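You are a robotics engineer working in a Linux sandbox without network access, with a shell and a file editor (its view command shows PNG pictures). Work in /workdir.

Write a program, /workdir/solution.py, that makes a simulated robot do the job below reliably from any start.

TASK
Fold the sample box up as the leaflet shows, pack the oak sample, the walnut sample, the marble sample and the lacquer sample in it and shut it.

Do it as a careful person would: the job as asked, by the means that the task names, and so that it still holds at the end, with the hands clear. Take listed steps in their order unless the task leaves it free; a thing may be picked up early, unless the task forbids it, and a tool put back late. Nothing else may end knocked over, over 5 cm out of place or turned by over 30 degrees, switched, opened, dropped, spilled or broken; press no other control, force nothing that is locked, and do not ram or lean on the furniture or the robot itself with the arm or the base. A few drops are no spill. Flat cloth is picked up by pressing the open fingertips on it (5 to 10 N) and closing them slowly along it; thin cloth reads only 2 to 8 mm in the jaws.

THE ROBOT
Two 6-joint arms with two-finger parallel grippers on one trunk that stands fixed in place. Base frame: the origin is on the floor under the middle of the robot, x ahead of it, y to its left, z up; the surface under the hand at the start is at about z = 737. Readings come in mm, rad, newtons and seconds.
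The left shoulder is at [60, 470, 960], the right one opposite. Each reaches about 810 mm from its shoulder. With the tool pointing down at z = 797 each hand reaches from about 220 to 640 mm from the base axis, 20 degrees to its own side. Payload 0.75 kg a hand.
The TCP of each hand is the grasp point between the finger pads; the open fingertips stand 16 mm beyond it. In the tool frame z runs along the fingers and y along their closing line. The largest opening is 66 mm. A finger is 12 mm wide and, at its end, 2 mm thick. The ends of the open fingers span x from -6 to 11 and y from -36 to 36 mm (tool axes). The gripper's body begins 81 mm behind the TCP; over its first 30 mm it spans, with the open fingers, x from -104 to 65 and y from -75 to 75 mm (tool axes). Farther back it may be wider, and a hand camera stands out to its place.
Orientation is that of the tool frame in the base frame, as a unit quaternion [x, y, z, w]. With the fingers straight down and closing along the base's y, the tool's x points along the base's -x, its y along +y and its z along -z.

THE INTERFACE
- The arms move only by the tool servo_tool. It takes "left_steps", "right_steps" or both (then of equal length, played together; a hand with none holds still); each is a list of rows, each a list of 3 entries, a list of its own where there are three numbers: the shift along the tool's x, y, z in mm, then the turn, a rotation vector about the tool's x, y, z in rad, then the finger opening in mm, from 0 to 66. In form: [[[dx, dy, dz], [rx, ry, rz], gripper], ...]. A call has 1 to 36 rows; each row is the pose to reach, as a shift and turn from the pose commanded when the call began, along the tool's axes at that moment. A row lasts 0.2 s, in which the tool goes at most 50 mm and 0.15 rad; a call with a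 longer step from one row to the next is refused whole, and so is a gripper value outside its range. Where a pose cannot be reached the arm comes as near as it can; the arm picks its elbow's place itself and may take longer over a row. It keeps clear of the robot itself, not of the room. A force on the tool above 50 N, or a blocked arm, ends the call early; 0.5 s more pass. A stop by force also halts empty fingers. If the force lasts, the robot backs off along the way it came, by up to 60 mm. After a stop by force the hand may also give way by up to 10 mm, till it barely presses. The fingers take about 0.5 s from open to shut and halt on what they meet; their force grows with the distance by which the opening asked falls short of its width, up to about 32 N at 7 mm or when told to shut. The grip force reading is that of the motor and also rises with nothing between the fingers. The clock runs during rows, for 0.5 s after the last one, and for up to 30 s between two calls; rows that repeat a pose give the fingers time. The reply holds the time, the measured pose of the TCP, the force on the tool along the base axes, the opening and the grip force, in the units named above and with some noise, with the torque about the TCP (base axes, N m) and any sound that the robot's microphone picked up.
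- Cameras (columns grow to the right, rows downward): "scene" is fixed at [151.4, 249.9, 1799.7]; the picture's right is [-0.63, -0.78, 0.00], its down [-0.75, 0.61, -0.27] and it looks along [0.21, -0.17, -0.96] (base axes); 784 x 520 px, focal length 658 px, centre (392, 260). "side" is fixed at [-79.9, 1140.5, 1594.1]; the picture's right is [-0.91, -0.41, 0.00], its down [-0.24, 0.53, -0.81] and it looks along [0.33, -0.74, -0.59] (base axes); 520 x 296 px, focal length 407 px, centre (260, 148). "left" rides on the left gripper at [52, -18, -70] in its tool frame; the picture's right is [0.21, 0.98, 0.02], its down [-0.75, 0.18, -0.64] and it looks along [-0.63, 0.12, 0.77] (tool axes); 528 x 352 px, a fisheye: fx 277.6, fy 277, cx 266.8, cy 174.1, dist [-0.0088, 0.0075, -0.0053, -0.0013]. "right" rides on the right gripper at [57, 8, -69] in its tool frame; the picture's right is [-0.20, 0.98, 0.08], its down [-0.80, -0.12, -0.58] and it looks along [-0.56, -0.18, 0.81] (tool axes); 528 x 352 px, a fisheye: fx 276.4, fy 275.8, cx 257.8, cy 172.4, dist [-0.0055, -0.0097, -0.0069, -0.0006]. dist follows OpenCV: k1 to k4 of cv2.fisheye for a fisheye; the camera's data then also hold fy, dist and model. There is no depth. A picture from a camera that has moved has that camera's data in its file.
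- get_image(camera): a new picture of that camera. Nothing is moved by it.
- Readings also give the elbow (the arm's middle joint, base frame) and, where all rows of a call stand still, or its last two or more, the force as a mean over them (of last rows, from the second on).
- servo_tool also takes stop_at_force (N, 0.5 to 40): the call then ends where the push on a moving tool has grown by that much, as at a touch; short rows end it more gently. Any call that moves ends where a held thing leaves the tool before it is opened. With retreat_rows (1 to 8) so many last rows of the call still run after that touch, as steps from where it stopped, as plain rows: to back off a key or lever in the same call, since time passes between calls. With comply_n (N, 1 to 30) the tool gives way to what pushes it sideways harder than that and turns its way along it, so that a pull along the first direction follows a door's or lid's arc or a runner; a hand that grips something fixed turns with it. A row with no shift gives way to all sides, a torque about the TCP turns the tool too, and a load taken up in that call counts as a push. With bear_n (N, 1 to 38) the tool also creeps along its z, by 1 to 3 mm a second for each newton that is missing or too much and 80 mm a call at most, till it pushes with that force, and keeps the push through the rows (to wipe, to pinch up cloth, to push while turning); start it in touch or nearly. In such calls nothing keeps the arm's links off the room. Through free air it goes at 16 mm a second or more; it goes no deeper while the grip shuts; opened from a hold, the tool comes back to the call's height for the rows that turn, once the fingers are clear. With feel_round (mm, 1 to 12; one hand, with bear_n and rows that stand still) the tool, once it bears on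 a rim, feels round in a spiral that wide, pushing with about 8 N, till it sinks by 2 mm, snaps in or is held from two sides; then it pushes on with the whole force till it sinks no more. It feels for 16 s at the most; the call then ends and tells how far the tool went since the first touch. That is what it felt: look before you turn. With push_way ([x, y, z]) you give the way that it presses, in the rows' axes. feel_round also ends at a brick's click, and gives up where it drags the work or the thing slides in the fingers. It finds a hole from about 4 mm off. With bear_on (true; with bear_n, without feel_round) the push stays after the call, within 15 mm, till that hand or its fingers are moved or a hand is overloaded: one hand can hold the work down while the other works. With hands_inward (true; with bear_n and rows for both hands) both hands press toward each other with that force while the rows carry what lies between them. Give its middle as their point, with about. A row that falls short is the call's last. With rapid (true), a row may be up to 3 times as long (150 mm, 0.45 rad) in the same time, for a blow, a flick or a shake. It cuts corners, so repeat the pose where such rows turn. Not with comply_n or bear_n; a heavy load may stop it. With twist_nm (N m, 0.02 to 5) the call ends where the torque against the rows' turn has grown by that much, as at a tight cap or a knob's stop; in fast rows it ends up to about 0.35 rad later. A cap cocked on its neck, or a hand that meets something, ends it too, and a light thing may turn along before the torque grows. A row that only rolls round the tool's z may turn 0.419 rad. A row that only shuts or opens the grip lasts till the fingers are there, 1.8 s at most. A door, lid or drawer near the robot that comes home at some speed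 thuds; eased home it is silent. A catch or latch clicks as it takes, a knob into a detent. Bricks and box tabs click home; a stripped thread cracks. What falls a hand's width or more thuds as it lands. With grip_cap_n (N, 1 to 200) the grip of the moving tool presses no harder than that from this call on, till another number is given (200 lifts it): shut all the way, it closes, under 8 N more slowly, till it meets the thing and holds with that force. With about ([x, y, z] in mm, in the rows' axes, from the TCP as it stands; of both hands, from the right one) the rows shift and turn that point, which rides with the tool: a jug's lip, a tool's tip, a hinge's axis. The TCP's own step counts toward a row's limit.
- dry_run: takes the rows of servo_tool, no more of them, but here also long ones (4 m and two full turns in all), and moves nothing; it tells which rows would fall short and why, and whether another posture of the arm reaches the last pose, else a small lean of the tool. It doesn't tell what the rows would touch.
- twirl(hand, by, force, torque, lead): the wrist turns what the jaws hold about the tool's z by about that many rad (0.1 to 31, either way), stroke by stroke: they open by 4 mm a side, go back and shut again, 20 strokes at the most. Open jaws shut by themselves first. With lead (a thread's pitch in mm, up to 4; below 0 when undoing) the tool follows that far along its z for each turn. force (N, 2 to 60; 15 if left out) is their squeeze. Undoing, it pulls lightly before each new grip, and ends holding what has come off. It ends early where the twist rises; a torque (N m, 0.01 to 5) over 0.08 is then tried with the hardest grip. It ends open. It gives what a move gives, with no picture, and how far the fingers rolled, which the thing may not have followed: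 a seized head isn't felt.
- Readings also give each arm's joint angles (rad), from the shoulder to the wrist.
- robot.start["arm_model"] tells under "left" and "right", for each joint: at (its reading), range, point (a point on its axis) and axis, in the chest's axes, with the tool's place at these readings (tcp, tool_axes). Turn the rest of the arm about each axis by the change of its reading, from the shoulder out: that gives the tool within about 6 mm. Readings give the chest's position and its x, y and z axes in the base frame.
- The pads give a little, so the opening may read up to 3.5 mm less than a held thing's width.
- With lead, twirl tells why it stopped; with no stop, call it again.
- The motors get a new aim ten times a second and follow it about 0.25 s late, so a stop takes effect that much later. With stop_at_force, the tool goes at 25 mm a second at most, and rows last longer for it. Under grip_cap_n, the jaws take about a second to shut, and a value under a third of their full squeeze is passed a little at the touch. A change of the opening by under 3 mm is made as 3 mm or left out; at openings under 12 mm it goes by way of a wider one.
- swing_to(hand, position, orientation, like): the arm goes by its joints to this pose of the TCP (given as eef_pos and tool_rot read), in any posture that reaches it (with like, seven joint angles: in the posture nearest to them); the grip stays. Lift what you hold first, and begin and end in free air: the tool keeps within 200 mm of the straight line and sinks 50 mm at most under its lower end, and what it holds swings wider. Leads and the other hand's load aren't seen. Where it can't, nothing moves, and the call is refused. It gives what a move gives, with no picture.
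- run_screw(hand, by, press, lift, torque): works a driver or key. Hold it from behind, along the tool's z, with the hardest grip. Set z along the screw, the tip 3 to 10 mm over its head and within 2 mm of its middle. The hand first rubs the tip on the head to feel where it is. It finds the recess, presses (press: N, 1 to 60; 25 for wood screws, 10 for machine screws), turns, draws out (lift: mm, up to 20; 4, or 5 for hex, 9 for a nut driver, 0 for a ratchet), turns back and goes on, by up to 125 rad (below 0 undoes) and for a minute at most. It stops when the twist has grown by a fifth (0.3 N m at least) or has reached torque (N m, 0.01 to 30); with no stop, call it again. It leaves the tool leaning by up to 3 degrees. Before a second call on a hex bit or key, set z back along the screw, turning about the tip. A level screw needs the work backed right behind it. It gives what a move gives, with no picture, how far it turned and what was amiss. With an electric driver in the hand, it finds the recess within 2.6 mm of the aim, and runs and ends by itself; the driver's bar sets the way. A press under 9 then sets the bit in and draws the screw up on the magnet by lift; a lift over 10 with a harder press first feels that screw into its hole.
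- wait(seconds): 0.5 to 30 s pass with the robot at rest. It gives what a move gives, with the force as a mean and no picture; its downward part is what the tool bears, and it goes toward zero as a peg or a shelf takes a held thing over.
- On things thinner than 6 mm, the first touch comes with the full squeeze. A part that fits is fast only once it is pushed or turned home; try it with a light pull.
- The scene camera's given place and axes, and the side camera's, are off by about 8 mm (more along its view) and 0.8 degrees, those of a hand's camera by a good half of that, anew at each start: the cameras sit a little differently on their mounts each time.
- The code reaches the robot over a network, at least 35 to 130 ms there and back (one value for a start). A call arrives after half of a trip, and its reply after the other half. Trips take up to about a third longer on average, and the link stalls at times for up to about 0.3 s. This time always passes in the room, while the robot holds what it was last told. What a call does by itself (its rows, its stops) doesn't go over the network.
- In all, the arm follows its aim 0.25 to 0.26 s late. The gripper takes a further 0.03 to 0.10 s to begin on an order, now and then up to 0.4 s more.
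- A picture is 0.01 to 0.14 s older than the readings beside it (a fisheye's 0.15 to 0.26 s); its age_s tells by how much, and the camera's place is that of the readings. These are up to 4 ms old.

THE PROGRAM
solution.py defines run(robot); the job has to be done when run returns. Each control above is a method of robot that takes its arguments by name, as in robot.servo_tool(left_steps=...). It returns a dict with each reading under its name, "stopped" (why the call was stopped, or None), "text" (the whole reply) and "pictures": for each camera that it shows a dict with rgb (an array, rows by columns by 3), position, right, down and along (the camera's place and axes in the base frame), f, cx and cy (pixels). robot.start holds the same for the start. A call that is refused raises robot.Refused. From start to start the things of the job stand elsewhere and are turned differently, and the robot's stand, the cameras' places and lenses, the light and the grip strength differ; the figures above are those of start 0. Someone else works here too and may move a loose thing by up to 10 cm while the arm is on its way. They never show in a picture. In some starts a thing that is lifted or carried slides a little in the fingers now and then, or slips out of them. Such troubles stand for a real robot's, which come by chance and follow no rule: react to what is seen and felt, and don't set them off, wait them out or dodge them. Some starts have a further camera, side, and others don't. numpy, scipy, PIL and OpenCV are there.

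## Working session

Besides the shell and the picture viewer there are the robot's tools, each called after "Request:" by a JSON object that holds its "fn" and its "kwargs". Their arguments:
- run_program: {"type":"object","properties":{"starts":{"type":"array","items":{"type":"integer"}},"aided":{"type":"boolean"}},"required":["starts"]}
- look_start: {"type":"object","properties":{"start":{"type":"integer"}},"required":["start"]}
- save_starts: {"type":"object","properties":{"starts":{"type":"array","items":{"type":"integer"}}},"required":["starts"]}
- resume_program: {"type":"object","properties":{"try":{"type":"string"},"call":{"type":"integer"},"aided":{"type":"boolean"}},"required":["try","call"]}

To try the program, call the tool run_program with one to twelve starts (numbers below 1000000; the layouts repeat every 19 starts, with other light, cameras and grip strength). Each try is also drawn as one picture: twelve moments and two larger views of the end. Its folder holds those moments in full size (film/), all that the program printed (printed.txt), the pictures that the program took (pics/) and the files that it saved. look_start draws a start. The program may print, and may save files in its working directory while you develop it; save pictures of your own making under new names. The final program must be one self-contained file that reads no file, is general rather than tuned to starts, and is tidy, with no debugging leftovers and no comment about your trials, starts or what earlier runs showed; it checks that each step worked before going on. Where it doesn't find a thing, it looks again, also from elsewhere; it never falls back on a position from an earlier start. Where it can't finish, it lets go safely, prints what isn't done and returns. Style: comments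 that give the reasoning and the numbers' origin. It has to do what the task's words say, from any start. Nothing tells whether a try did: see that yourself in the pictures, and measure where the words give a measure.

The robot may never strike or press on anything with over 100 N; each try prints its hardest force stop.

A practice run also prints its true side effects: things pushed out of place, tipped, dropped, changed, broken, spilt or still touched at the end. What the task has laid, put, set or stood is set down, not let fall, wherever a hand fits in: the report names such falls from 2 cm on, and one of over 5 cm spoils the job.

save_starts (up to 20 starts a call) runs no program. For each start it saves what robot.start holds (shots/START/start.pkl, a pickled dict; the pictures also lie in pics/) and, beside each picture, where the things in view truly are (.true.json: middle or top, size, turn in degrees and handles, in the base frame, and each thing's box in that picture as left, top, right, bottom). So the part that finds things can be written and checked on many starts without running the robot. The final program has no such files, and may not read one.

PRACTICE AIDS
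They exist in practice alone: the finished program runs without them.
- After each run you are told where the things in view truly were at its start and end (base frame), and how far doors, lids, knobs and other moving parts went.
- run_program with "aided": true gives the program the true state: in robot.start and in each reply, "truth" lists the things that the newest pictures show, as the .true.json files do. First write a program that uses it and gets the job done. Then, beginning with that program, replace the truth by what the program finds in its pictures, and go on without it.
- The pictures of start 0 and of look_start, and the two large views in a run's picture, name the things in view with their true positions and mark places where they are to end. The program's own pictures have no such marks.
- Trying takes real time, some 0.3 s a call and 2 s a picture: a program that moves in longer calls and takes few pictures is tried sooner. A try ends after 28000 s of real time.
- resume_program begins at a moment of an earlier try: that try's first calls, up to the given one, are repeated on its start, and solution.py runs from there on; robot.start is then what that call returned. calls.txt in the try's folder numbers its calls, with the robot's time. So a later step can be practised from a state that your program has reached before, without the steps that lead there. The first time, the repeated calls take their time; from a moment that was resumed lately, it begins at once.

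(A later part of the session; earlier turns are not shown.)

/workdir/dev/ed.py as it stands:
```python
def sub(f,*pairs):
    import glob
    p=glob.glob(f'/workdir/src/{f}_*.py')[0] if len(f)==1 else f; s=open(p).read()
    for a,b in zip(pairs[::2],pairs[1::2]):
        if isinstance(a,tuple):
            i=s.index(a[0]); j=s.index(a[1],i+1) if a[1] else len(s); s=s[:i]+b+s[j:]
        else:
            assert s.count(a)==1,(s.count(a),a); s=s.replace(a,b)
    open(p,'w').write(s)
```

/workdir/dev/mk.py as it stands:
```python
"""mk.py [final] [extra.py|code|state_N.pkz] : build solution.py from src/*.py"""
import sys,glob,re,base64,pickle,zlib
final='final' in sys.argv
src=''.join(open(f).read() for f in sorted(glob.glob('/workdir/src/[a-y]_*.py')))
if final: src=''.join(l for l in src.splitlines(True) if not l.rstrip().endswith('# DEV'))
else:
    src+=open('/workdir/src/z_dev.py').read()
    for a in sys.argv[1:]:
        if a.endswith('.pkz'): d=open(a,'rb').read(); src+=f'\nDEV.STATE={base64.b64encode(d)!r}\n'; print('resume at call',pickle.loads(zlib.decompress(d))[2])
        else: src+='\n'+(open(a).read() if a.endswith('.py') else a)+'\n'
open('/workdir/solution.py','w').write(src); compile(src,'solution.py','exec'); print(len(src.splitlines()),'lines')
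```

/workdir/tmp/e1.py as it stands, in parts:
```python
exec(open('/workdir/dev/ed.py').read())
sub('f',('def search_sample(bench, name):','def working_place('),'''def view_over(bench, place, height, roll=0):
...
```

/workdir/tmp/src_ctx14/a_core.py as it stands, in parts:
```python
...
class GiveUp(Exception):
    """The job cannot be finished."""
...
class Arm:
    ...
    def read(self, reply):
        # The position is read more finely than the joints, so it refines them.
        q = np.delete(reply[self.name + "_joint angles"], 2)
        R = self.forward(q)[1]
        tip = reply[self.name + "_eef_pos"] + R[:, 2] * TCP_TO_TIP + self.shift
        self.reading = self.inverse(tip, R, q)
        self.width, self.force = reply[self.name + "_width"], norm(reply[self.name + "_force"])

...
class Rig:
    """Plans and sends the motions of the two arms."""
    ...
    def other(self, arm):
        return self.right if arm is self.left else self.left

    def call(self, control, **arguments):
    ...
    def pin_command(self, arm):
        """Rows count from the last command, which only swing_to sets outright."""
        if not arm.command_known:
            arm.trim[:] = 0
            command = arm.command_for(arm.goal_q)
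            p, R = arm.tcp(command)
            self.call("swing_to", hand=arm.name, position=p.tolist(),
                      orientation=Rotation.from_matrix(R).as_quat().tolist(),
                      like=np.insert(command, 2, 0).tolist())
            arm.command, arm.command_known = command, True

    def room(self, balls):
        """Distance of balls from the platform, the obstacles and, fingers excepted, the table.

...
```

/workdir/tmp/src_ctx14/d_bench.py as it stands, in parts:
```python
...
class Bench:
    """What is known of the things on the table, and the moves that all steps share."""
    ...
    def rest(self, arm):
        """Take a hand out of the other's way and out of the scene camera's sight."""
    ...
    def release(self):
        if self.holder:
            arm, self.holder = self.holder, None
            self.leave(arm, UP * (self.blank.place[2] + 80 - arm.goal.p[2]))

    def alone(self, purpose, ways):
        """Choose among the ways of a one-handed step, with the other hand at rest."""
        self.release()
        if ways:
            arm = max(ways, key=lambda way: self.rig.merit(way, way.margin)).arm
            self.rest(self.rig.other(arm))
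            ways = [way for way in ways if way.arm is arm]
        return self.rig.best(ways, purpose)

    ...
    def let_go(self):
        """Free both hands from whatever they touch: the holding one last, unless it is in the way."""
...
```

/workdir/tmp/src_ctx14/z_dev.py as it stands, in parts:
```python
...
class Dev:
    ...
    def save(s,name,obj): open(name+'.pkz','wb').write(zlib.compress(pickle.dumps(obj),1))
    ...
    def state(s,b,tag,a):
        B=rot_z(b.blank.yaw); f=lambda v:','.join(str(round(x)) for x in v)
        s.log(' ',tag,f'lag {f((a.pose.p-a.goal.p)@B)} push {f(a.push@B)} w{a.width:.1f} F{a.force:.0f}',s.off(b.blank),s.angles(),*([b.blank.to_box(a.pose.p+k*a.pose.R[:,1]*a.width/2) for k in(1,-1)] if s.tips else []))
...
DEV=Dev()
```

```bash
cd /workdir && tail -32 runs/118_start22/log.txt | cut -c1-220; sed -n 40,66p src/f_pack.py
```

```text
#288   tipped -2.4 G5 lag -4,-1,0 push -4,0,-27 w52.1 F14 err 7,1,1,1 
#289   tipped 18.0 G8 lag -5,3,0 push -4,0,-27 w50.5 F18 err 9,1,1,0 RS=21
#290   tipped 38.0 G0 lag -3,2,-1 push -4,0,-27 w42.2 F11 err 15,1,1,0 RS=15
#297   look 0.99 [384.  65.] -4 err -4,3,1,1 
#297 SETBACK the right side did not come up
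#302   look 1.00 [385.  63.] -4 err -3,1,1,1 
#302 plan lift the right side left (60, 5, 1) 14 14
#309   drop 2.8 lag -2,3,0 push 0,0,-21 w66.0 F17 err -3,1,1,1 
#311   tipped -1.6 G7 lag 0,2,0 push 0,0,-21 w58.7 F19 err -5,2,1,1 
#312   tipped -3.6 G0 lag -1,3,1 push 0,0,-21 w56.1 F29 err -5,1,1,1 
#313   tipped -2.6 G0 lag -2,2,0 push -4,0,-27 w58.1 F18 err -5,1,1,1 
#314   tipped -2.4 G6 lag -3,2,0 push -4,0,-27 w52.1 F21 err -1,0,1,1 
#315   tipped 2.0 G10 lag -3,3,0 push -4,0,-27 w51.8 F21 err -1,0,1,1 RS=19
#320   tipped 18.0 G14 lag -5,4,-1 push -8,0,-56 w50.2 F43 err 5,0,1,1 RS=37
#325   tipped 38.0 G11 lag -1,2,0 push -8,0,-40 w45.2 F24 err 7,-1,1,2 RS=59
#332   look 0.95 [370.  68.] -6 err -4,3,1,0 RS=31(est 35)
#332 held fold the right side (25, 20, -8, 1) 33 ((np.float64(-14.0), -40, 2), -30, 28, 1, 66.0) 13 20 False
#345   look 0.95 [371.  67.] -6 err -3,1,1,0 
#352   over lag 1,4,0 push -3,0,-4 w60.7 F17 err 0,-2,1,-1 RS=131
#360   look 0.97 [368.  72.] -4 err -3,3,1,1 RS=79
#360 ===== 4 fold the right back ear t=778
#360 goal [404.   60.  734.2] -4
#361 !! servo_tool right hand out of reach, approached as far as the arm can: row 12 (row 12: the arm would meet the other arm; short by 4.0 mm and 0.0 rad)
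#361 SETBACK the right arm was stopped: out of reach
#361 SETBACK swing_to was refused: it found no way there; nothing moved
#361 SETBACK swing_to was refused: it found no way there; nothing moved
#361 SETBACK swing_to was refused: it found no way there; nothing moved
#361 SETBACK swing_to was refused: it found no way there; nothing moved
#361 SETBACK swing_to was refused: it found no way there; nothing moved
#361 SETBACK swing_to was refused: it found no way there; nothing moved
#361 SETBACK swing_to was refused: it found no way there; nothing moved
#361 SETBACK swing_to was refused: it found no way there; nothing moved
            search_sample(bench, name)


def view_over(bench, place, height, roll=0):
    """A picture from straight over a place; the right hand takes it unless the left is much nearer."""
    arm = min(bench.rig.arms, key=lambda arm: norm(arm.shoulder - place) + 50 * arm.side)
    bench.release()
    bench.rest(bench.rig.other(arm))
    return bench.view_from(arm, place + UP * height, place, roll)


def around(place, reach):
    return Grid(place[:2] - reach, place[:2] + reach + 1, 1.5)


def search_sample(bench, name):
    """Look for a sample all over the table, with more pictures each time, and then on the card."""
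    def finds():
        for arm in bench.rig.arms:
            bench.rest(arm)
        views = []
        for y in (None, -300, -50, 150, 400):
            views.append(bench.picture() if y is None else view_over(bench, vec(430, y, TABLE_Z), 390))
            yield spot_samples(views, bench.table, bench.blank, SAMPLE_AREA)
        for place in bench.blank.to_base([(0, y, 0) for y in (0, -70, 200)]):
            yield spot_on_card(view_over(bench, place, 250), bench.blank, around(place, 150))
```

```bash
cd /workdir && python3 - <<'E'
exec(open('/workdir/dev/ed.py').read())
sub('a', '''            self.call("swing_to", hand=arm.name, position=p.tolist(),
                      orientation=Rotation.from_matrix(R).as_quat().tolist(),
                      like=np.insert(command, 2, 0).tolist())
''','''            try:
                self.call("swing_to", hand=arm.name, position=p.tolist(),
                          orientation=Rotation.from_matrix(R).as_quat().tolist(),
                          like=np.insert(command, 2, 0).tolist())
            except Setback:
                return  # refused this near the other arm, so the estimate has to do for one more move
''')
E
python3 dev/mk.py runs/118_start22/state_4.pkz "DEV.patience=4;DEV.last=4"; grep -n "" runs/118_start31/log.txt | sed -n '/===== 18/,$p' | cut -c1-200 | head -40
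```

```text
resume at call 360
2636 lines
257:#879 ===== 18 shut the box t=1888
258:#879 held swing the lid over (48, 1) 45 ((0, -83, 51), 0, 50, 1, 66.0) 21 20 False
259:#889   look 0.87 [430.  18.] 17 err 0,-4,-1,0 
260:#893   over lag 2,0,4 push 0,0,0 w65.9 F10 err 0,-5,-1,0 BW=91 L=57
261:#900   look 0.80 [430.  13.] 17 err -1,-5,-1,0 WT=94(est 89)
262:#900 plan tuck the flap in right (0, -1) 18 18
263:#900 plan back the box left (45, 1) 18 18
264:#904   low lag 1,4,6 push 0,0,0 w65.9 F15 err -3,0,-1,-1 L=63
265:#910   stop lag 1,1,1 push 0,0,-12 w65.9 F21 err -2,1,-1,-2 
266:#913   bent lag 1,-3,-2 push 0,-3,-10 w45.7 F8 err 0,-3,-1,-3 FL=97 RBE=90 LBE=90
267:#914   in lag 3,-2,4 push 0,-3,-10 w46.1 F14 err -2,-4,-1,-3 L=75
268:#915   flush lag 11,-23,1 push 0,0,-6 w34.6 F26 err -12,-9,-1,-1 BW=87 L=92 FL=-4
269:#917 !! servo_tool stopped in row 3 (right hand): the held thing left the tool; the commanded pose is now the measured one
270:#927   look 0.89 [425.  34.] 16 err -1,-3,-1,-1 WT=94(est 89) IW=86(est 89) L=55 FL=16(est 90) LBE=89(est 93)
271:#927 SETBACK the lid is not flush
272:#935   look 0.89 [426.  35.] 16 err 0,-3,-1,-1 WT=94(est 89) IW=86(est 89) FL=16(est 90) LBE=89(est 93)
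273:#935 held swing the lid over (48, -1) 47 ((0, -83, 51), 0, 50, 1, 66.0) 21 24 False
274:#942   look 0.93 [426.  31.] 17 err 0,-4,-1,-1 WT=95(est 89) IW=84(est 89) FL=16(est 90) LBE=89(est 93)
275:#946   over lag 1,-1,1 push 0,0,0 w65.9 F10 err 0,-4,-1,-1 BW=84 L=67 LW=91
276:#954   look 0.50 [427.  22.] 16 err -1,-5,-1,-1 WT=95(est 89) BW=83(est 116) L=65(est 29) FL=-6(est 90) LBE=89(est 93)
277:#954 SETBACK the box was not recognised
278:#964   look 0.79 [428.  23.] 16 err 1,-5,-1,-1 WT=95(est 89) IW=84(est 89) L=58(est -5) FL=-6(est 90)
279:#964 held swing the lid over (58, -1) 47 ((0, -83, 51), 0, 50, 1, 66.0) 21 24 False
280:#974   look 0.45 [427.  21.] 16 err -1,-6,-1,-1 WT=95(est 89) IW=84(est 89) L=58(est -4) FL=-6(est 90)
281:#974 SETBACK the box was not recognised
282:#982   look 0.50 [427.  21.] 16 err 0,-6,-1,-1 WT=95(est 89) BW=53(est 91) L=58(est -4) FL=-6(est 90) RBE=89(est 92) LBE=89(est 93)
283:#982 held swing the lid over (48, -1) 46 ((0, -83, 51), 0, 50, -1, 66.0) 21 24 False
284:#991   look 0.50 [428.  21.] 16 err 0,-6,-1,-1 WT=95(est 89) IW=84(est 89) L=58(est -4) FL=-6(est 90)
285:#991 SETBACK the box was not recognised
286:#999   look 0.53 [428.  20.] 16 err -1,-7,-1,-1 WT=95(est 89) BW=53(est 92) L=58(est -4) FL=-6(est 90) RBE=89(est 92) LBE=89(est 93)
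287:#999 held swing the lid over (48, -1) 46 ((0, -83, 51), 0, 50, 1, 66.0) 22 24 False
288:#1008   look 0.51 [429.  23.] 15 err -2,-6,-1,-2 WT=95(est 89) IW=84(est 89) L=58(est -3) FL=-6(est 90)
289:#1011   over lag 0,-1,1 push 0,0,0 w65.9 F11 err -2,-6,-1,-2 BW=84 L=67
290:#1019   look 0.57 [428.  18.] 13 err -1,-6,-1,-1 WT=95(est 89) BW=83(est 112) L=66(est 31) FL=-6(est 89) LBE=89(est 93)
291:#1019 plan tuck the flap in right (0, -1) 16 16
292:#1019 plan back the box left (45, 1) 18 18
293:#1025   low lag 1,0,2 push 0,0,0 w65.9 F4 err -1,-6,-1,-1 L=72
294:#1031   stop lag 0,0,1 push 0,0,-12 w65.9 F23 err -1,-6,-1,-1 
295:#1034   bent lag 2,-1,-1 push 1,2,-2 w25.9 F16 err -3,-6,-1,-1 
296:#1035   in lag 0,1,0 push 1,2,-2 w28.8 F5 err -3,-6,-1,-1 BW=86 L=84
```

Request:
{"fn": "resume_program", "kwargs": {"try": "118_start22", "call": 360, "aided": true}}

```text
start 22: the program ran to its end; ended at 914 s after 56 calls; force stops 0; side effects: none; picture: runs/119_start22/film.png
truly, at the start (base frame, mm): sample box middle [424.0, 181.0, 735.0], turned 3.0 degrees; oak sample middle [276.0, -15.0, 743.0], turned 98.0 degrees; sample box inside top [424.0, 182.0, 736.0], turned 3.0 degrees; walnut sample middle [410.0, -159.0, 743.0], turned -80.0 degrees; marble sample middle [541.0, -130.0, 743.0], turned 77.0 degrees; lacquer sample middle [433.0, -62.0, 743.0], turned 95.0 degrees; sample box left side middle [309.0, 174.0, 735.0], turned to 0.0 degrees (shut 90.0, open 0.0); sample box left front ear middle [315.0, 62.0, 735.0], turned to -0.0 degrees (shut 90.0, open 0.0); sample box front wall middle [430.0, 70.0, 735.0], turned to -0.0 degrees (shut 90.0, open 0.0); sample box left back ear middle [303.0, 284.0, 735.0], turned to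 0.0 degrees (shut 90.0, open 0.0); sample box inner wall middle [433.0, 16.0, 735.0], turned to 0.0 degrees (shut 90.0, open 0.0); sample box wall top middle [432.0, 43.0, 735.0], turned to -0.0 degrees (shut 90.0, open 0.0); sample box back wall middle [418.0, 291.0, 735.0], turned to -0.0 degrees (shut 90.0, open 0.0); sample box right side middle [540.0, 187.0, 735.0], turned to 0.0 degrees (shut 90.0, open 0.0); sample box right front ear middle [546.0, 75.0, 735.0], turned to -0.0 degrees (shut 90.0, open 0.0); sample box left lid wing middle [306.0, 394.0, 735.0], turned to 0.0 degrees (shut 90.0, open 0.0)
truly, at the end (base frame, mm): sample box middle [406.0, 61.0, 735.0], turned -4.0 degrees; oak sample middle [458.0, -383.0, 743.0], turned 103.0 degrees; sample box inside top [407.0, 62.0, 736.0], turned -4.0 degrees; walnut sample middle [509.0, -275.0, 743.0], turned -66.0 degrees; marble sample middle [581.0, -214.0, 743.0], turned 117.0 degrees; lacquer sample middle [288.0, -293.0, 743.0], turned 127.0 degrees; sample box left lid wing middle [318.0, 287.0, 735.0], turned to 0.0 degrees (shut 90.0, open 0.0); sample box lid flap middle [430.0, 377.0, 735.0], turned to 0.0 degrees (shut 90.0, open 0.0); sample box lid middle [423.0, 276.0, 735.0], turned to 0.0 degrees (shut 90.0, open 0.0); sample box left back ear middle [319.0, 178.0, 758.0], turned to -1.2 degrees (shut 90.0, open 0.0); sample box back wall middle [415.0, 171.0, 735.0], turned to -0.0 degrees (shut 90.0, open 0.0); sample box right lid wing middle [528.0, 272.0, 735.0], turned to 0.0 degrees (shut 90.0, open 0.0); sample box right back ear middle [482.0, 136.0, 764.0], turned to 94.7 degrees (shut 90.0, open 0.0); sample box left side middle [311.0, 68.0, 759.0], turned to 79.4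 degrees (shut 90.0, open 0.0); sample box inner wall middle [394.0, -104.0, 735.0], turned to -0.0 degrees (shut 90.0, open 0.0); sample box left front ear middle [302.0, -44.0, 758.0], turned to -1.2 degrees (shut 90.0, open 0.0)
truly, parts that move: sample box left side turns from 90 (shut) to 0 (open) degrees: 0 at the start, 0 to 135.7 on the way, 79.4 at the end; sample box left front ear turns from 90 (shut) to 0 (open) degrees: -0 at the start, -2.5 to -0 on the way, -1.2 at the end; sample box front wall turns from 90 (shut) to 0 (open) degrees: -0 at the start, -0 to 0.6 on the way, 0.3 at the end; sample box left back ear turns from 90 (shut) to 0 (open) degrees: 0 at the start, -2.5 to 0 on the way, -1.2 at the end; sample box inner wall turns from 90 (shut) to 0 (open) degrees: 0 at the start, 0 to 0 on the way, -0 at the end; sample box wall top turns from 90 (shut) to 0 (open) degrees: -0 at the start, -0 to 0.1 on the way, 0 at the end; sample box back wall turns from 90 (shut) to 0 (open) degrees: -0 at the start, -0.5 to 0.2 on the way, -0 at the end; sample box right side turns from 90 (shut) to 0 (open) degrees: 0 at the start, 0 to 132.6 on the way, 78.3 at the end
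```

```bash
cd /workdir && cat runs/119_start22/log.txt | cut -c1-200 | head -14; grep -h -E "^#[0-9]+   (low|bent|in|flush) " runs/11[678]_*/log.txt | cut -c1-110 | head -80
```

```text
#360 ===== 4 fold the right back ear t=0
#360 goal [404.   60.  734.2] -4
#361 !! servo_tool right hand out of reach, approached as far as the arm can: row 12 (row 12: the arm would meet the other arm; short by 4.0 mm and 0.0 rad)
#361 SETBACK the right arm was stopped: out of reach
#375   look 0.99 [367.  71.] -4 err -3,2,1,1 RS=79 LS=80
#375 goal [404.   60.  734.2] -4
#376 plan draw the box along right ('left side', 0, 0, 1) 15 15
#383   pushed by haul lag 0,0,2 push 0,0,0 w1.7 F13 err -41,9,0,0 tilt2 
#389   look 0.97 [402.  62.] -4 err -5,2,1,0 
#389 held fold the right back ear (0, 1) 43 ((0, -40, 2), 0, 40, 1, 66.0) 21 28 False
#398   look 0.98 [404.  63.] -4 err -3,2,1,0 
#405   over lag 1,0,1 push -1,-1,-1 w8.2 F5 err -3,2,1,0 RBE=158
#412   look 0.98 [404.  63.] -4 err -3,2,1,0 RBE=95
#412 ===== 5 fold the left back ear t=903
#673   low lag 0,3,4 push 0,0,0 w65.8 F15 err 0,2,-3,0 L=65
#681   bent lag 1,0,2 push 1,3,-5 w27.6 F7 err -1,1,-3,0 BW=85 L=74 FL=101 RBE=89 LBE=89
#682   in lag 1,-1,-3 push 1,3,-5 w27.3 F6 err -1,0,-3,0 L=86 FL=98
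#685   flush lag -1,-1,-2 push 0,0,-3 w31.2 F16 err -1,0,-3,0 BW=87 L=93 FL=87
#711   low lag 0,3,2 push 0,0,0 w66.0 F14 err 1,-2,-1,0 L=66
#719   bent lag -1,0,1 push 2,4,-3 w24.5 F6 err 1,-2,-1,0 BW=85 L=74 FL=106 RBE=89 LBE=89
#720   in lag 0,-1,-2 push 2,4,-3 w27.8 F5 err 0,-2,-1,0 L=86 FL=98
#723   flush lag -1,-1,-2 push 0,0,-3 w30.8 F12 err 0,1,-1,-1 BW=87 L=93 FL=87
#826   low lag -2,1,0 push 0,0,0 w65.7 F5 err 0,-2,1,0 L=67
#835   bent lag 0,0,-2 push 2,6,1 w26.6 F6 err -2,-4,1,0 BW=85 L=76 FL=106 RBE=89 LBE=89
#836   in lag 1,1,4 push 2,6,1 w26.5 F5 err -3,-4,1,-1 L=85
#839   flush lag -1,-1,-2 push 0,0,-4 w29.3 F17 err -2,-1,1,-1 BW=87 L=93 FL=87
#766   low lag -1,1,1 push 0,0,0 w65.9 F14 err -3,1,-1,0 L=66
#773   bent lag -1,0,0 push 1,5,-2 w26.5 F4 err -3,-2,-1,0 BW=85 L=75 FL=100 RBE=89 LBE=89
#774   in lag 0,-1,-1 push 1,5,-2 w26.5 F4 err -5,-1,-1,0 L=86 FL=94
#777   flush lag -1,-1,-1 push 0,0,-4 w31.6 F19 err -3,3,-1,0 BW=87 L=93 FL=87
#718   low lag -1,1,2 push 0,0,0 w66.0 F15 err -1,0,0,-1 L=66
#726   bent lag 0,0,1 push 1,3,-3 w27.0 F4 err -1,-1,0,-1 BW=85 L=74 FL=103 RBE=89 LBE=89
#727   in lag 2,-1,-2 push 1,3,-3 w26.7 F5 err -1,-1,0,-1 L=85 FL=99
#730   flush lag 0,-2,-3 push 0,0,-2 w30.8 F7 err -1,-1,0,-1 BW=87 L=93 FL=87
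#670   low lag -1,2,2 push 0,0,0 w65.9 F14 err 7,-1,1,0 L=66
#678   bent lag 0,0,1 push 2,3,-4 w27.0 F5 err 6,-2,1,0 BW=85 L=74 FL=101 RBE=89 LBE=89
#679   in lag 0,-1,-3 push 2,3,-4 w27.0 F6 err 6,-2,1,0 L=87 FL=96
#682   flush lag 0,-2,-2 push 0,0,-3 w31.0 F10 err 6,0,1,0 BW=87 L=93 FL=87
#690   low lag -1,2,4 push 0,0,0 w65.8 F14 err -2,4,0,1 L=66
#698   bent lag -1,-1,1 push 2,4,-5 w26.1 F5 err -3,3,0,0 BW=85 L=74 FL=102 RBE=89 LBE=89
#699   in lag 1,-2,-2 push 2,4,-5 w28.9 F5 err -5,3,0,0 L=86 FL=96
#702   flush lag -3,-1,-2 push 0,0,-4 w29.1 F14 err -3,5,0,0 BW=87 L=93 FL=87
#764   low lag 0,2,6 push 0,0,0 w65.9 F16 err 0,-5,-3,-1 L=65
#776   bent lag -1,-1,-2 push 2,4,-2 w26.5 F8 err -2,-8,-3,-1 BW=85 L=75 FL=101 RBE=89 LBE=89
#777   in lag 2,0,3 push 2,4,-2 w26.5 F4 err -3,-8,-3,-1 L=84
#780   flush lag -1,-1,-3 push 0,0,-2 w31.6 F14 err -2,-7,-3,-1 BW=87 L=93 FL=86
#698   low lag -1,2,1 push 0,0,0 w65.9 F14 err -1,-5,0,0 L=66
#706   bent lag 1,0,0 push 2,3,-3 w24.6 F9 err -1,-6,0,0 BW=85 L=74 FL=104 RBE=89 LBE=89
#707   in lag 1,0,-2 push 2,3,-3 w27.8 F4 err -1,-6,0,0 L=85 FL=98
#710   flush lag 0,-1,-2 push 0,0,-3 w31.0 F15 err -1,-6,0,0 BW=87 L=93 FL=87
#851   low lag -1,1,-1 push 0,0,0 w65.9 F4 err -1,-4,-1,-1 L=67
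#859   bent lag 0,0,-1 push 0,5,0 w24.6 F7 err -1,-6,-1,-1 BW=85 L=75 FL=105 RBE=89 LBE=89
#860   in lag 0,1,1 push 0,5,0 w27.7 F5 err -1,-6,-1,-1 L=85 FL=103
#863   flush lag 0,-1,-2 push 0,0,-3 w30.9 F14 err -1,-4,-1,-1 BW=87 L=93 FL=87
#954   low lag -1,2,2 push 0,0,0 w65.6 F15 err -1,2,0,-1 L=66
#965   bent lag 0,0,1 push 2,5,-2 w26.2 F11 err -3,1,0,-1 BW=85 L=74 FL=104 RBE=89 LBE=89
#966   in lag 2,0,0 push 2,5,-2 w29.3 F5 err -4,0,0,-1 L=86 FL=100
#969   flush lag -1,0,-2 push 0,0,-4 w31.7 F8 err -3,4,0,-1 BW=87 L=93 FL=87
#843   low lag -1,-1,2 push 0,0,0 w65.6 F14 err -1,-1,0,0 L=66
#853   bent lag 0,-1,0 push 2,5,-2 w26.2 F7 err -1,-1,0,0 BW=85 L=74 FL=101 RBE=89 LBE=89
#854   in lag 2,0,0 push 2,5,-2 w27.0 F4 err -3,-2,0,0 L=84
#857   flush lag -1,-1,-2 push 0,0,-4 w31.1 F14 err -3,1,0,0 BW=87 L=93 FL=87
#838   low lag 0,3,4 push 0,0,0 w65.7 F14 err 0,1,0,0 L=65
#847   bent lag 0,1,-1 push 0,3,-1 w26.7 F5 err 0,-2,0,-1 BW=85 L=74 FL=104 RBE=89 LBE=89
#848   in lag 0,0,-1 push 0,3,-1 w26.7 F4 err 0,-2,0,-1 L=85 FL=100
#849   flush lag -1,1,-1 push 0,0,-6 w30.7 F16 err 1,2,0,-1 BW=87 L=92 FL=87
#708   low lag 0,1,1 push 0,0,0 w65.8 F4 err 3,2,0,0 L=66
#716   bent lag 0,0,1 push 0,5,-2 w26.7 F11 err 3,-4,0,-1 BW=85 L=74 FL=100 RBE=89 LBE=89
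#717   in lag 0,0,-1 push 0,5,-2 w26.7 F5 err 2,-4,0,-1 L=86
#720   flush lag -1,-1,-2 push 0,0,-3 w30.7 F15 err 3,0,0,-1 BW=87 L=93 FL=87
#794   low lag -2,1,-3 push 0,0,0 w66.0 F7 err -6,1,1,0 L=68
#804   bent lag 0,0,-2 push 3,6,1 w24.4 F4 err -6,0,1,0 BW=85 L=74 FL=107 RBE=89 LBE=89
#805   in lag 2,2,5 push 3,6,1 w28.2 F5 err -6,0,1,0 L=82 FL=105
#808   flush lag -2,-2,-2 push 0,0,-2 w31.2 F14 err -6,0,1,0 BW=87 L=93 FL=87
#825   low lag 1,1,2 push 0,0,0 w65.9 F15 err 0,0,-3,0 L=66
#831   bent lag 0,1,0 push 0,5,-2 w26.6 F11 err 0,-1,-3,0 BW=85 L=74 FL=103 RBE=89 LBE=89
#832   in lag 1,1,0 push 0,5,-2 w26.9 F5 err -1,-1,-3,-1 L=84
#835   flush lag 0,-1,-2 push 0,0,-3 w31.1 F7 err -1,-1,-3,-1 BW=87 L=93 FL=87
#904   low lag 1,4,6 push 0,0,0 w65.9 F15 err -3,0,-1,-1 L=63
#913   bent lag 1,-3,-2 push 0,-3,-10 w45.7 F8 err 0,-3,-1,-3 FL=97 RBE=90 LBE=90
#914   in lag 3,-2,4 push 0,-3,-10 w46.1 F14 err -2,-4,-1,-3 L=75
#915   flush lag 11,-23,1 push 0,0,-6 w34.6 F26 err -12,-9,-1,-1 BW=87 L=92 FL=-4
#1025   low lag 1,0,2 push 0,0,0 w65.9 F4 err -1,-6,-1,-1 L=72
#1034   bent lag 2,-1,-1 push 1,2,-2 w25.9 F16 err -3,-6,-1,-1 
#1035   in lag 0,1,0 push 1,2,-2 w28.8 F5 err -3,-6,-1,-1 BW=86 L=84
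#1038   flush lag 1,0,-2 push 0,0,-2 w29.5 F10 err -6,-7,-1,-1 L=93 FL=-71
#797   low lag -2,0,2 push 0,0,0 w65.8 F13 err 3,4,0,0 L=66
#805   bent lag -1,-1,0 push 4,6,-1 w26.5 F5 err 2,2,0,0 BW=85 L=74 FL=106 RBE=89 LBE=89
#806   in lag 4,0,1 push 4,6,-1 w26.5 F6 err -3,2,0,0 L=85
#809   flush lag -1,-3,-2 push 0,0,-4 w31.5 F13 err 2,6,0,0 BW=87 L=93 FL=87
#704   low lag 2,2,4 push 0,0,0 w66.0 F13 err -1,3,-3,0 L=66
#713   bent lag 0,0,1 push 0,3,-5 w24.8 F2 err -2,1,-3,0 BW=85 L=74 FL=104 RBE=89 LBE=89
#714   in lag 0,-1,-3 push 0,3,-5 w27.7 F10 err -2,1,-3,0 L=86 FL=98
#717   flush lag -1,-1,-2 push 0,0,-4 w30.7 F19 err -2,1,-3,0 BW=87 L=93 FL=87
```

```bash
cd /workdir && grep -n "PANELS = " -B6 -A26 src/b_vision.py && grep -n "    def touch" -A26 src/b_vision.py && grep -n "FL=" runs/118_start31/log.txt | head -5 | cut -c1-150
```

```text
171-                points.append(point)
172-                normals.append(np.cross(b - a, UP) / norm(b - a) * (norm(point - a) > 0))
173-                owners.append(index)
174-    return np.array(points), np.array(normals), np.array(owners)
175-
176-
177:PANELS = cut_panels()
178-SIDES = "left side", "right side"
179-RIM, RIM_NORMAL, RIM_OWNER = rim_points()
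180-# The rim is a cut edge where no other panel lies close beyond it.
181-RIM_CUT = cdist(RIM + 1e3 * RIM_NORMAL, RIM - 1e3 * RIM_NORMAL).min(axis=1) > 6
182-
183-
184-class Blank:
185-    """Where the blank lies and how far each crease is folded."""
186-
187-    def __init__(self, place, yaw, angles=()):
188-        self.place, self.yaw = np.array(place, float), yaw
189-        self.angle = {**dict.fromkeys(PANELS, 0.0), **dict(angles)}
190-
191-    def folded(self, angles):
192-        """A copy with some creases at other angles."""
193-        return Blank(self.place, self.yaw, {**self.angle, **angles})
194-
195-    def slid(self, shift, turn, pivot):
196-        """A copy that has turned about a point of the box frame while that has shifted."""
197-        return Blank(self.to_base(pivot + rot_z(turn / 2) @ shift - rot_z(turn) @ pivot), self.yaw + turn, self.angle)
198-
199-    def to_base(self, points):
200-        return np.asarray(points, float) @ rot_z(self.yaw).T + self.place
201-
202-    def to_box(self, points):
203-        return (points - self.place) @ rot_z(self.yaw)
235:    def touch(self, point, closing, lean=0, tilt=0, flip=1, width=OPEN, finger=0):
236-        """The pose that puts a fingertip's lower corner at a point of the box frame.
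237-
238-        `finger` is 1 for the one on the side of the bearing `closing`, -1 for the
239-        other and 0 for the middle between them.
240-        """
241-        R = hand_axes(closing, lean, tilt, flip)
242-        corner = vec(-6 * np.sign(round(R[2, 0], 2)), finger * flip * width / 2, 0)
243-        return Pose(self.to_base(point - R @ corner), rot_z(self.yaw) @ R, width)
244-
245-    def pinch(self, panel, point, coming_from, lean, flip, width):
246-        """The pose of jaws round a panel; point and bearing are those in the flat blank."""
247-        R, shift = self.frames()[panel]
248-        return Pose(R @ vec(*point, CARD / 2) + shift, R @ hand_axes(coming_from, lean, -90, flip), width)
249-
250-
251-def filled(outlines, shape):
252-    """Mask of the panels, given their rim points' places in a picture or a map."""
253-    mask = np.zeros(shape, np.uint8)
254-    corners = np.round(np.clip(outlines, -3000, 3000) * 8).astype(np.int32)
255-    for index in range(len(PANELS)):
256-        cv2.fillPoly(mask, [corners[RIM_OWNER == index]], 1, shift=3)
257-    return mask
258-
259-
260-# Rim points found in a picture: which ones, on which face, where, the edge's normal
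261-# there, and how many points were due to be found.
201:#718   grip lag 0,-1,-1 push 0,0,0 w7.6 F7 err -3,-2,-2,0 tilt4 IW=89 FL=25
202:#721   over lag 0,0,1 push 0,0,0 w7.2 F12 err -3,-5,-2,-1 tilt1 IW=87 L=9 FL=-4
204:#733   look 0.92 [428.  19.] 16 err -1,-3,-1,0 FL=2
209:#752   over lag 3,2,1 push 0,0,0 w3.2 F10 err -1,-5,-1,-1 L=-0 FL=-21 RW=150
214:#767   over lag 2,1,-1 push 0,0,0 w2.9 F10 err -1,-4,-1,0 L=-2 FL=-35 LW=154
```

```bash
cd /workdir && grep -n "def cut_panels" -A28 src/b_vision.py; grep "FL=" runs/118_start31/log.txt | sed -n 6,10p | cut -c1-150
python3 - <<'E'
exec(open('/workdir/dev/ed.py').read())
sub('d','''        """Choose among the ways of a one-handed step, with the other hand at rest."""
        self.release()
''','''        """Choose among the ways of a one-handed step, with the other hand at rest."""
        if self.holder:
            self.let_go()
''')
sub('f','''    bench.release()
    bench.rest(bench.rig.other(arm))
    return''','''    if bench.holder:
        bench.let_go()
    bench.rest(bench.rig.other(arm))
    return''')
E
cat > tmp/t31.py <<'E'
DEV.patience=1; DEV.tips=True
import inspect
_mv=Rig.move
def _move(self,arm,poses,**k):
    if len(poses)==3 and k.get('step')==4 and k.get('dwell')==2:
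        for p in poses:
            _mv(self,arm,[p],step=4,dwell=1); DEV.state(DEV.b,'slow',arm); self.call('get_image',camera='right'); self.call('get_image',camera='side')
        raise GiveUp('x')
    return _mv(self,arm,poses,**k)
Rig.move=_move
_bg=Dev.begin
def _b(s,b): s.b=_bg(s,b); return s.b
Dev.begin=_b
Bench.let_go=lambda s:None
E
ls runs/118_start31/pics | grep side | head -1; python3 dev/mk.py runs/118_start31/state_18.pkz tmp/t31.py
```

```text
136:def cut_panels():
137-    panels = {
138-        "floor": Panel(None, 0, 0, mirrored([(91.5, -86.5), (91.5, 86.5)])),
139-        "front wall": Panel("floor", -90, 86.5, mirrored([(91.5, -134.6), (91.5, -86.5)])),
140-        "wall top": Panel("front wall", -90, 134.6, mirrored([(88.5, -141.5), (88.5, -134.6)])),
141-        "inner wall": Panel("wall top", -90, 141.5, mirrored(
142-            [(32, -188), (35, -191), (65, -191), (68, -188), (86, -188), (88.5, -141.5)])),
143-        "back wall": Panel("floor", 90, 86.5, mirrored([(91.5, 86.5), (91.5, 134.5)])),
144-        "lid": Panel("back wall", 90, 134.5, mirrored([(88.5, 134.5), (88.5, 297)])),
145-        "flap": Panel("lid", 90, 297, mirrored([(82.3, 297), (70.5, 336.5)])),
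146-    }
147-    pairs = {
148-        "side": Panel("floor", 0, 91.5, [(91.5, -83), (139.5, -83), (139.5, 83), (91.5, 83)]),
149-        "front ear": Panel("side", -90, 83, [(93.5, -143.7), (127, -143.7), (137.5, -123),
150-                                             (137.5, -83), (93.5, -83)]),
151-        "back ear": Panel("side", 90, 83, [(93.5, 83), (137.5, 83), (137.5, 120),
152-                                           (127, 137.7), (93.5, 137.7)]),
153-        "wing": Panel("lid", 0, 87, [(87, 140), (97, 143), (106, 151), (115, 162),
154-                                     (127, 182), (127, 275), (87, 290)]),
155-    }
156-    for name, (parent, outward, crease, outline) in pairs.items():
157-        for which in ("right ", "left "):
158-            panels[which + name] = Panel(which + parent if parent in pairs else parent,
159-                                         outward, crease, outline)
160-            outward, outline = wrap(180 - outward), [(-x, y) for x, y in outline[::-1]]
161-    return panels
162-
163-
164-def rim_points():
#777   grip lag 1,-1,0 push 0,0,0 w1.8 F7 err -2,-4,-1,0 FL=-11
#778   over lag 1,0,1 push 0,0,0 w1.8 F13 err -1,-4,-1,0 L=-0 FL=111
#801   down lag -1,2,-4 push 0,0,-7 w65.5 F5 err 2,-2,-1,-1 FL=66 RW=90 LW=93
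#913   bent lag 1,-3,-2 push 0,-3,-10 w45.7 F8 err 0,-3,-1,-3 FL=97 RBE=90 LBE=90
#915   flush lag 11,-23,1 push 0,0,-6 w34.6 F26 err -12,-9,-1,-1 BW=87 L=92 FL=-4
000_side.json
resume at call 879
2652 lines
```

Request:
{"fn": "resume_program", "kwargs": {"try": "118_start31", "call": 879, "aided": true}}

```text
start 31: the program ran to its end; ended at 1965 s after 38 calls; force stops 0; side effects: sample box back is still touched; sample box flap is still touched; picture: runs/120_start31/film.png
truly, at the start (base frame, mm): sample box middle [275.0, 244.0, 739.0], turned 43.0 degrees; oak sample middle [517.0, 18.0, 746.0], turned -51.0 degrees; sample box inside top [274.0, 245.0, 740.0], turned 43.0 degrees; walnut sample middle [426.0, 23.0, 746.0], turned -90.0 degrees; marble sample middle [566.0, 128.0, 746.0], turned -27.0 degrees; lacquer sample middle [546.0, 226.0, 746.0], turned -101.0 degrees; sample box right side middle [360.0, 323.0, 739.0], turned to 0.0 degrees (shut 90.0, open 0.0); sample box right back ear middle [284.0, 403.0, 739.0], turned to 0.0 degrees (shut 90.0, open 0.0); sample box right front ear middle [437.0, 241.0, 739.0], turned to -0.0 degrees (shut 90.0, open 0.0); sample box back wall middle [200.0, 324.0, 739.0], turned to -0.0 degrees (shut 90.0, open 0.0); sample box front wall middle [351.0, 163.0, 739.0], turned to -0.0 degrees (shut 90.0, open 0.0); sample box wall top middle [370.0, 143.0, 739.0], turned to -0.0 degrees (shut 90.0, open 0.0); sample box right lid wing middle [202.0, 476.0, 739.0], turned to 0.0 degrees (shut 90.0, open 0.0); sample box inner wall middle [388.0, 123.0, 739.0], turned to 0.0 degrees (shut 90.0, open 0.0); leaflet middle [486.0, 574.0, 870.0], turned -42.0 degrees; sample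 box left side middle [191.0, 164.0, 739.0], turned to 0.0 degrees (shut 90.0, open 0.0)
truly, at the end (base frame, mm): sample box middle [427.0, 23.0, 739.0], turned 18.0 degrees; oak sample middle [449.0, 73.0, 749.0], turned 18.0 degrees; sample box inside top [426.0, 25.0, 740.0], turned 18.0 degrees; walnut sample middle [386.0, 60.0, 749.0], turned 19.0 degrees; marble sample middle [475.0, -1.0, 749.0], turned 19.0 degrees; lacquer sample middle [409.0, -22.0, 749.0], turned -163.0 degrees; sample box back wall middle [400.0, 108.0, 763.0], turned to 85.1 degrees (shut 90.0, open 0.0); sample box lid flap middle [447.0, -39.0, 825.0], turned to 99.6 degrees (shut 90.0, open 0.0); sample box wall top middle [452.0, -56.0, 787.0], turned to 92.4 degrees (shut 90.0, open 0.0); sample box right back ear middle [463.0, 123.0, 763.0], turned to 89.2 degrees (shut 90.0, open 0.0); sample box left back ear middle [340.0, 83.0, 763.0], turned to 89.2 degrees (shut 90.0, open 0.0); sample box inner wall middle [451.0, -53.0, 763.0], turned to 86.7 degrees (shut 90.0, open 0.0); sample box lid middle [422.0, 37.0, 815.0], turned to 74.4 degrees (shut 90.0, open 0.0); sample box front wall middle [453.0, -59.0, 763.0], turned to 89.4 degrees (shut 90.0, open 0.0); sample box left front ear middle [392.0, -75.0, 763.0], turned to 89.6 degrees (shut 90.0, open 0.0); sample box left lid wing middle [343.0, 2.0, 799.0], turned to 92.7 degrees (shut 90.0, open 0.0)
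truly, parts that move: sample box right side turns from 90 (shut) to 0 (open) degrees: 0 at the start, 0 to 133.9 on the way, 89.6 at the end; sample box right back ear turns from 90 (shut) to 0 (open) degrees: 0 at the start, 0 to 159.6 on the way, 89.2 at the end; sample box right front ear turns from 90 (shut) to 0 (open) degrees: -0 at the start, -2.9 to 154.6 on the way, 89.6 at the end; sample box back wall turns from 90 (shut) to 0 (open) degrees: -0 at the start, -2 to 90.6 on the way, 85.1 at the end; sample box front wall turns from 90 (shut) to 0 (open) degrees: -0 at the start, -0.2 to 90.5 on the way, 89.4 at the end; sample box wall top turns from 90 (shut) to 0 (open) degrees: -0 at the start, -0 to 94.1 on the way, 92.4 at the end; sample box right lid wing turns from 90 (shut) to 0 (open) degrees: 0 at the start, 0 to 151.1 on the way, 90.3 at the end; sample box inner wall turns from 90 (shut) to 0 (open) degrees: 0 at the start, -2 to 101.7 on the way, 86.7 at the end
Could not shut the box: x.
```

```bash
cd /workdir; cat runs/120_start31/log.txt | cut -c1-200; ls runs/120_start31/pics | grep png | tail -6
```

```text
#879 ===== 18 shut the box t=0
#879 held swing the lid over (48, 1) 45 ((0, -83, 51), 0, 50, 1, 66.0) 21 20 False
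#887   look 0.90 [429.  20.] 17 err 0,-2,-1,0 FW=89 WT=92 IW=87 FL=66 RS=90(est 93) LS=90 RFE=90 LFE=90 RBE=94 RW=90(est 94) LW=93
#891   over lag 0,0,3 push 0,0,0 w65.9 F10 err 0,-2,-1,0 BW=91 L=57 [ 33.2   1.3 105.2] [-32.7   0.9 105.4]
#898   look 0.81 [429.  17.] 17 err -1,-5,-1,0 LBE=93 RW=90(est 94)
#898 plan tuck the flap in right (0, -1) 18 18
#898 plan back the box left (45, 1) 18 18
#903   low lag 1,0,1 push 0,0,0 w65.9 F17 err 0,-1,-1,-1 L=66 [  0.5 -42.9 104.8] [   0.7 -105.5   84.2]
#908   stop lag 0,1,1 push 0,0,-12 w65.9 F24 err 0,-1,-1,-1  [33.4 93.5  4.9] [-32.5  93.2   4.7]
#909   slow lag -2,5,-1 push 0,5,-2 w38.9 F16 err 2,-7,-1,0 BW=87 L=71 FL=70 [ -1.7 -37.7 102.9] [ -1.7 -75.4  93.4]
#912   slow lag -1,2,0 push 0,5,-2 w33.1 F16 err 1,-6,-1,-1 L=74 FL=81 RBE=90 LBE=89 [ -1.2 -40.6 103.2] [ -1.  -70.3  88.5]
#915   slow lag 0,0,1 push 0,5,-2 w27.4 F9 err 0,-6,-1,-1 FL=100 [  0.2 -42.5 104.8] [  0.4 -64.1  87.9]
978_right.png
979_side.png
981_right.png
982_side.png
984_right.png
985_side.png
```

```bash
cd /workdir && python3 - <<'E'
from PIL import Image
d='runs/120_start31/pics/'
W=Image.new('RGB',(1260,640))
for i,(a,b) in enumerate((('978','979'),('981','982'),('984','985'))):
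    W.paste(Image.open(d+a+'_right.png').crop((54,32,474,352)),(420*i,0))
    s=Image.open(d+b+'_side.png'); W.paste(s.crop((180,70,320,177)).resize((420,320),Image.LANCZOS),(420*i,320))
W.save('tmp/v.png')
E
```

```text
(no output)
```

View /workdir/tmp/v.png

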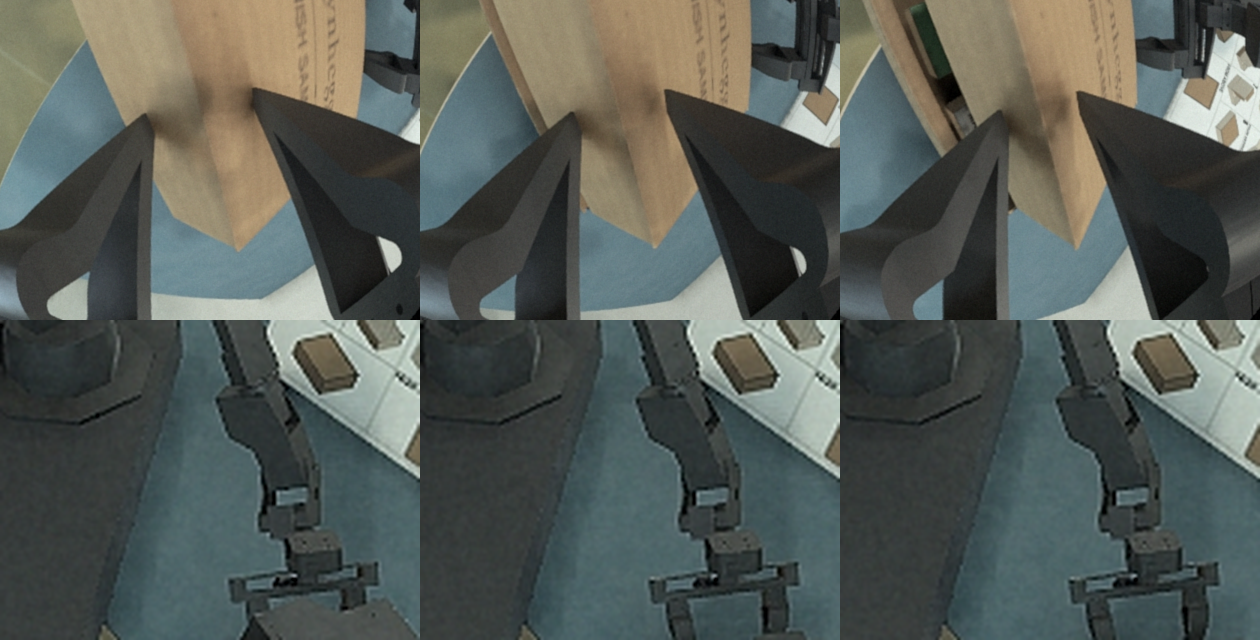

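```bash
cd /workdir && cat dev/load.py && grep -n "^def track" -A62 src/b_vision.py
```

```text
import glob,json,pickle,sys,time
for _f in sorted(glob.glob('/workdir/src/*.py')): exec(compile(open(_f).read(),_f,'exec'))
from PIL import Image
np.set_printoptions(precision=2,suppress=True,linewidth=220)
DEV.f=sys.stdout
class Fake:
    Refused=KeyError
    def __init__(s,n):
        s.start=pickle.load(open(f'/workdir/shots/{n}/start.pkl','rb')); s.T={}
        for f in glob.glob(f'/workdir/shots/{n}/pics/*.true.json'):
            for t in json.load(open(f))['things']: s.T[t['name']]=t
def sheet(ims,cols,out='/workdir/tmp/s.png'):
    ims=list(ims); ims+=[ims[0]*0]*(-len(ims)%cols)
    Image.fromarray(np.vstack([np.hstack(ims[i:i+cols]) for i in range(0,len(ims),cols)])).save(out)
def replay(d):
    rec,T=pickle.load(open(d+'/rec.pkl','rb'))
    class R: start=rec[0]
    rig=Rig(R); V0=[View(p,rig,getattr(rig,k,None)) for k,p in rec[0]['pictures'].items()]; M={v.arm.name:v.on_tool for v in V0 if v.arm}; V=[]
    def home(a): a.reading=a.posture(Pose(vec(290,330*a.side,960),hand_axes(90),66))
    for r in rec[1:]:
        (k,p),=r['pictures'].items(); [home(a) for a in rig.arms]; a=getattr(rig,k,None)
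        if a:
            Rt=from_rotvec(to_rotvec(vec(p['right'],p['down'],p['along']).T))@M[k][1].T; a.reading=a.posture(Pose(p['position']-Rt@M[k][0],Rt,66))
        V.append(View(p,rig,a))
    for v in V0: v.learn_colours(WORK_AREA.at_height(737))
    b=Blank([0,0,737],0); search_blank(V0,b)
    for v in V0+V: v.learn_colours(WORK_AREA.at_height(737),b.to_base(np.mgrid[-80:80:10,-170:300:10,3:4].T[0]))
    return rig,V0,V,T,b
def overlay(v,b,e=None):
    im=v.rgb.copy(); im[v.hidden>0]=im[v.hidden>0]//2+[60,0,0]
    for u in v.project(b.rim()[0]): cv2.circle(im,tuple(np.round(np.clip(u,-999,999)).astype(int).tolist()),0,(255,0,255),-1)
    for u in (e or find_edges(v,b,4)).uv: cv2.circle(im,tuple(np.round(u).astype(int).tolist()),1,(0,255,0),-1)
    return im
def load_look(f):
    st,vs,T,fresh=pickle.loads(zlib.decompress(open(f,'rb').read())); C={}; b=thaw(st,C); views=thaw(vs,C)
    rim,outward,_=b.blank.rim()
    for v in views: v.develop(); v.learn_colours(b.table.bare(b.blank),(rim-10*outward)[None])
    t=T.get('sample box')
    true=t and Blank([*t['centre'][:2],b.blank.place[2]],t['yaw'],{n:T[n]['now'] for n in PANELS if 'now' in T.get(n,{})})
    return b,views,true,fresh
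477:def track(views, blank, unsure, table):
478-    """Find the blank's place and the angles of creases; returns the share that matches.
479-
480-    `unsure` tells for the creases that may have changed how far they can be folded at most.
481-    """
482-    maps, expected = [cues(view, table) for view in views], dict(blank.angle)
483-    groups = [chain for chain in CHAINS if set(chain) & set(unsure)]
484-    groups += [(name,) for name in PANELS if name in unsure and name not in sum(CHAINS, ("wall top",))]
485-    for searches in ((24, 12, 6), (12, 6)):
486-        refine(views, blank, unsure, searches)
487-        blank.angle.update(expected)
488-        for panels in groups:
489-            search_folds(views, maps, blank, panels, [unsure.get(name, expected[name] + 10) for name in panels])
490-        expected = dict(blank.angle)
491-    return refine(views, blank, unsure, (6, 3, 3))
```

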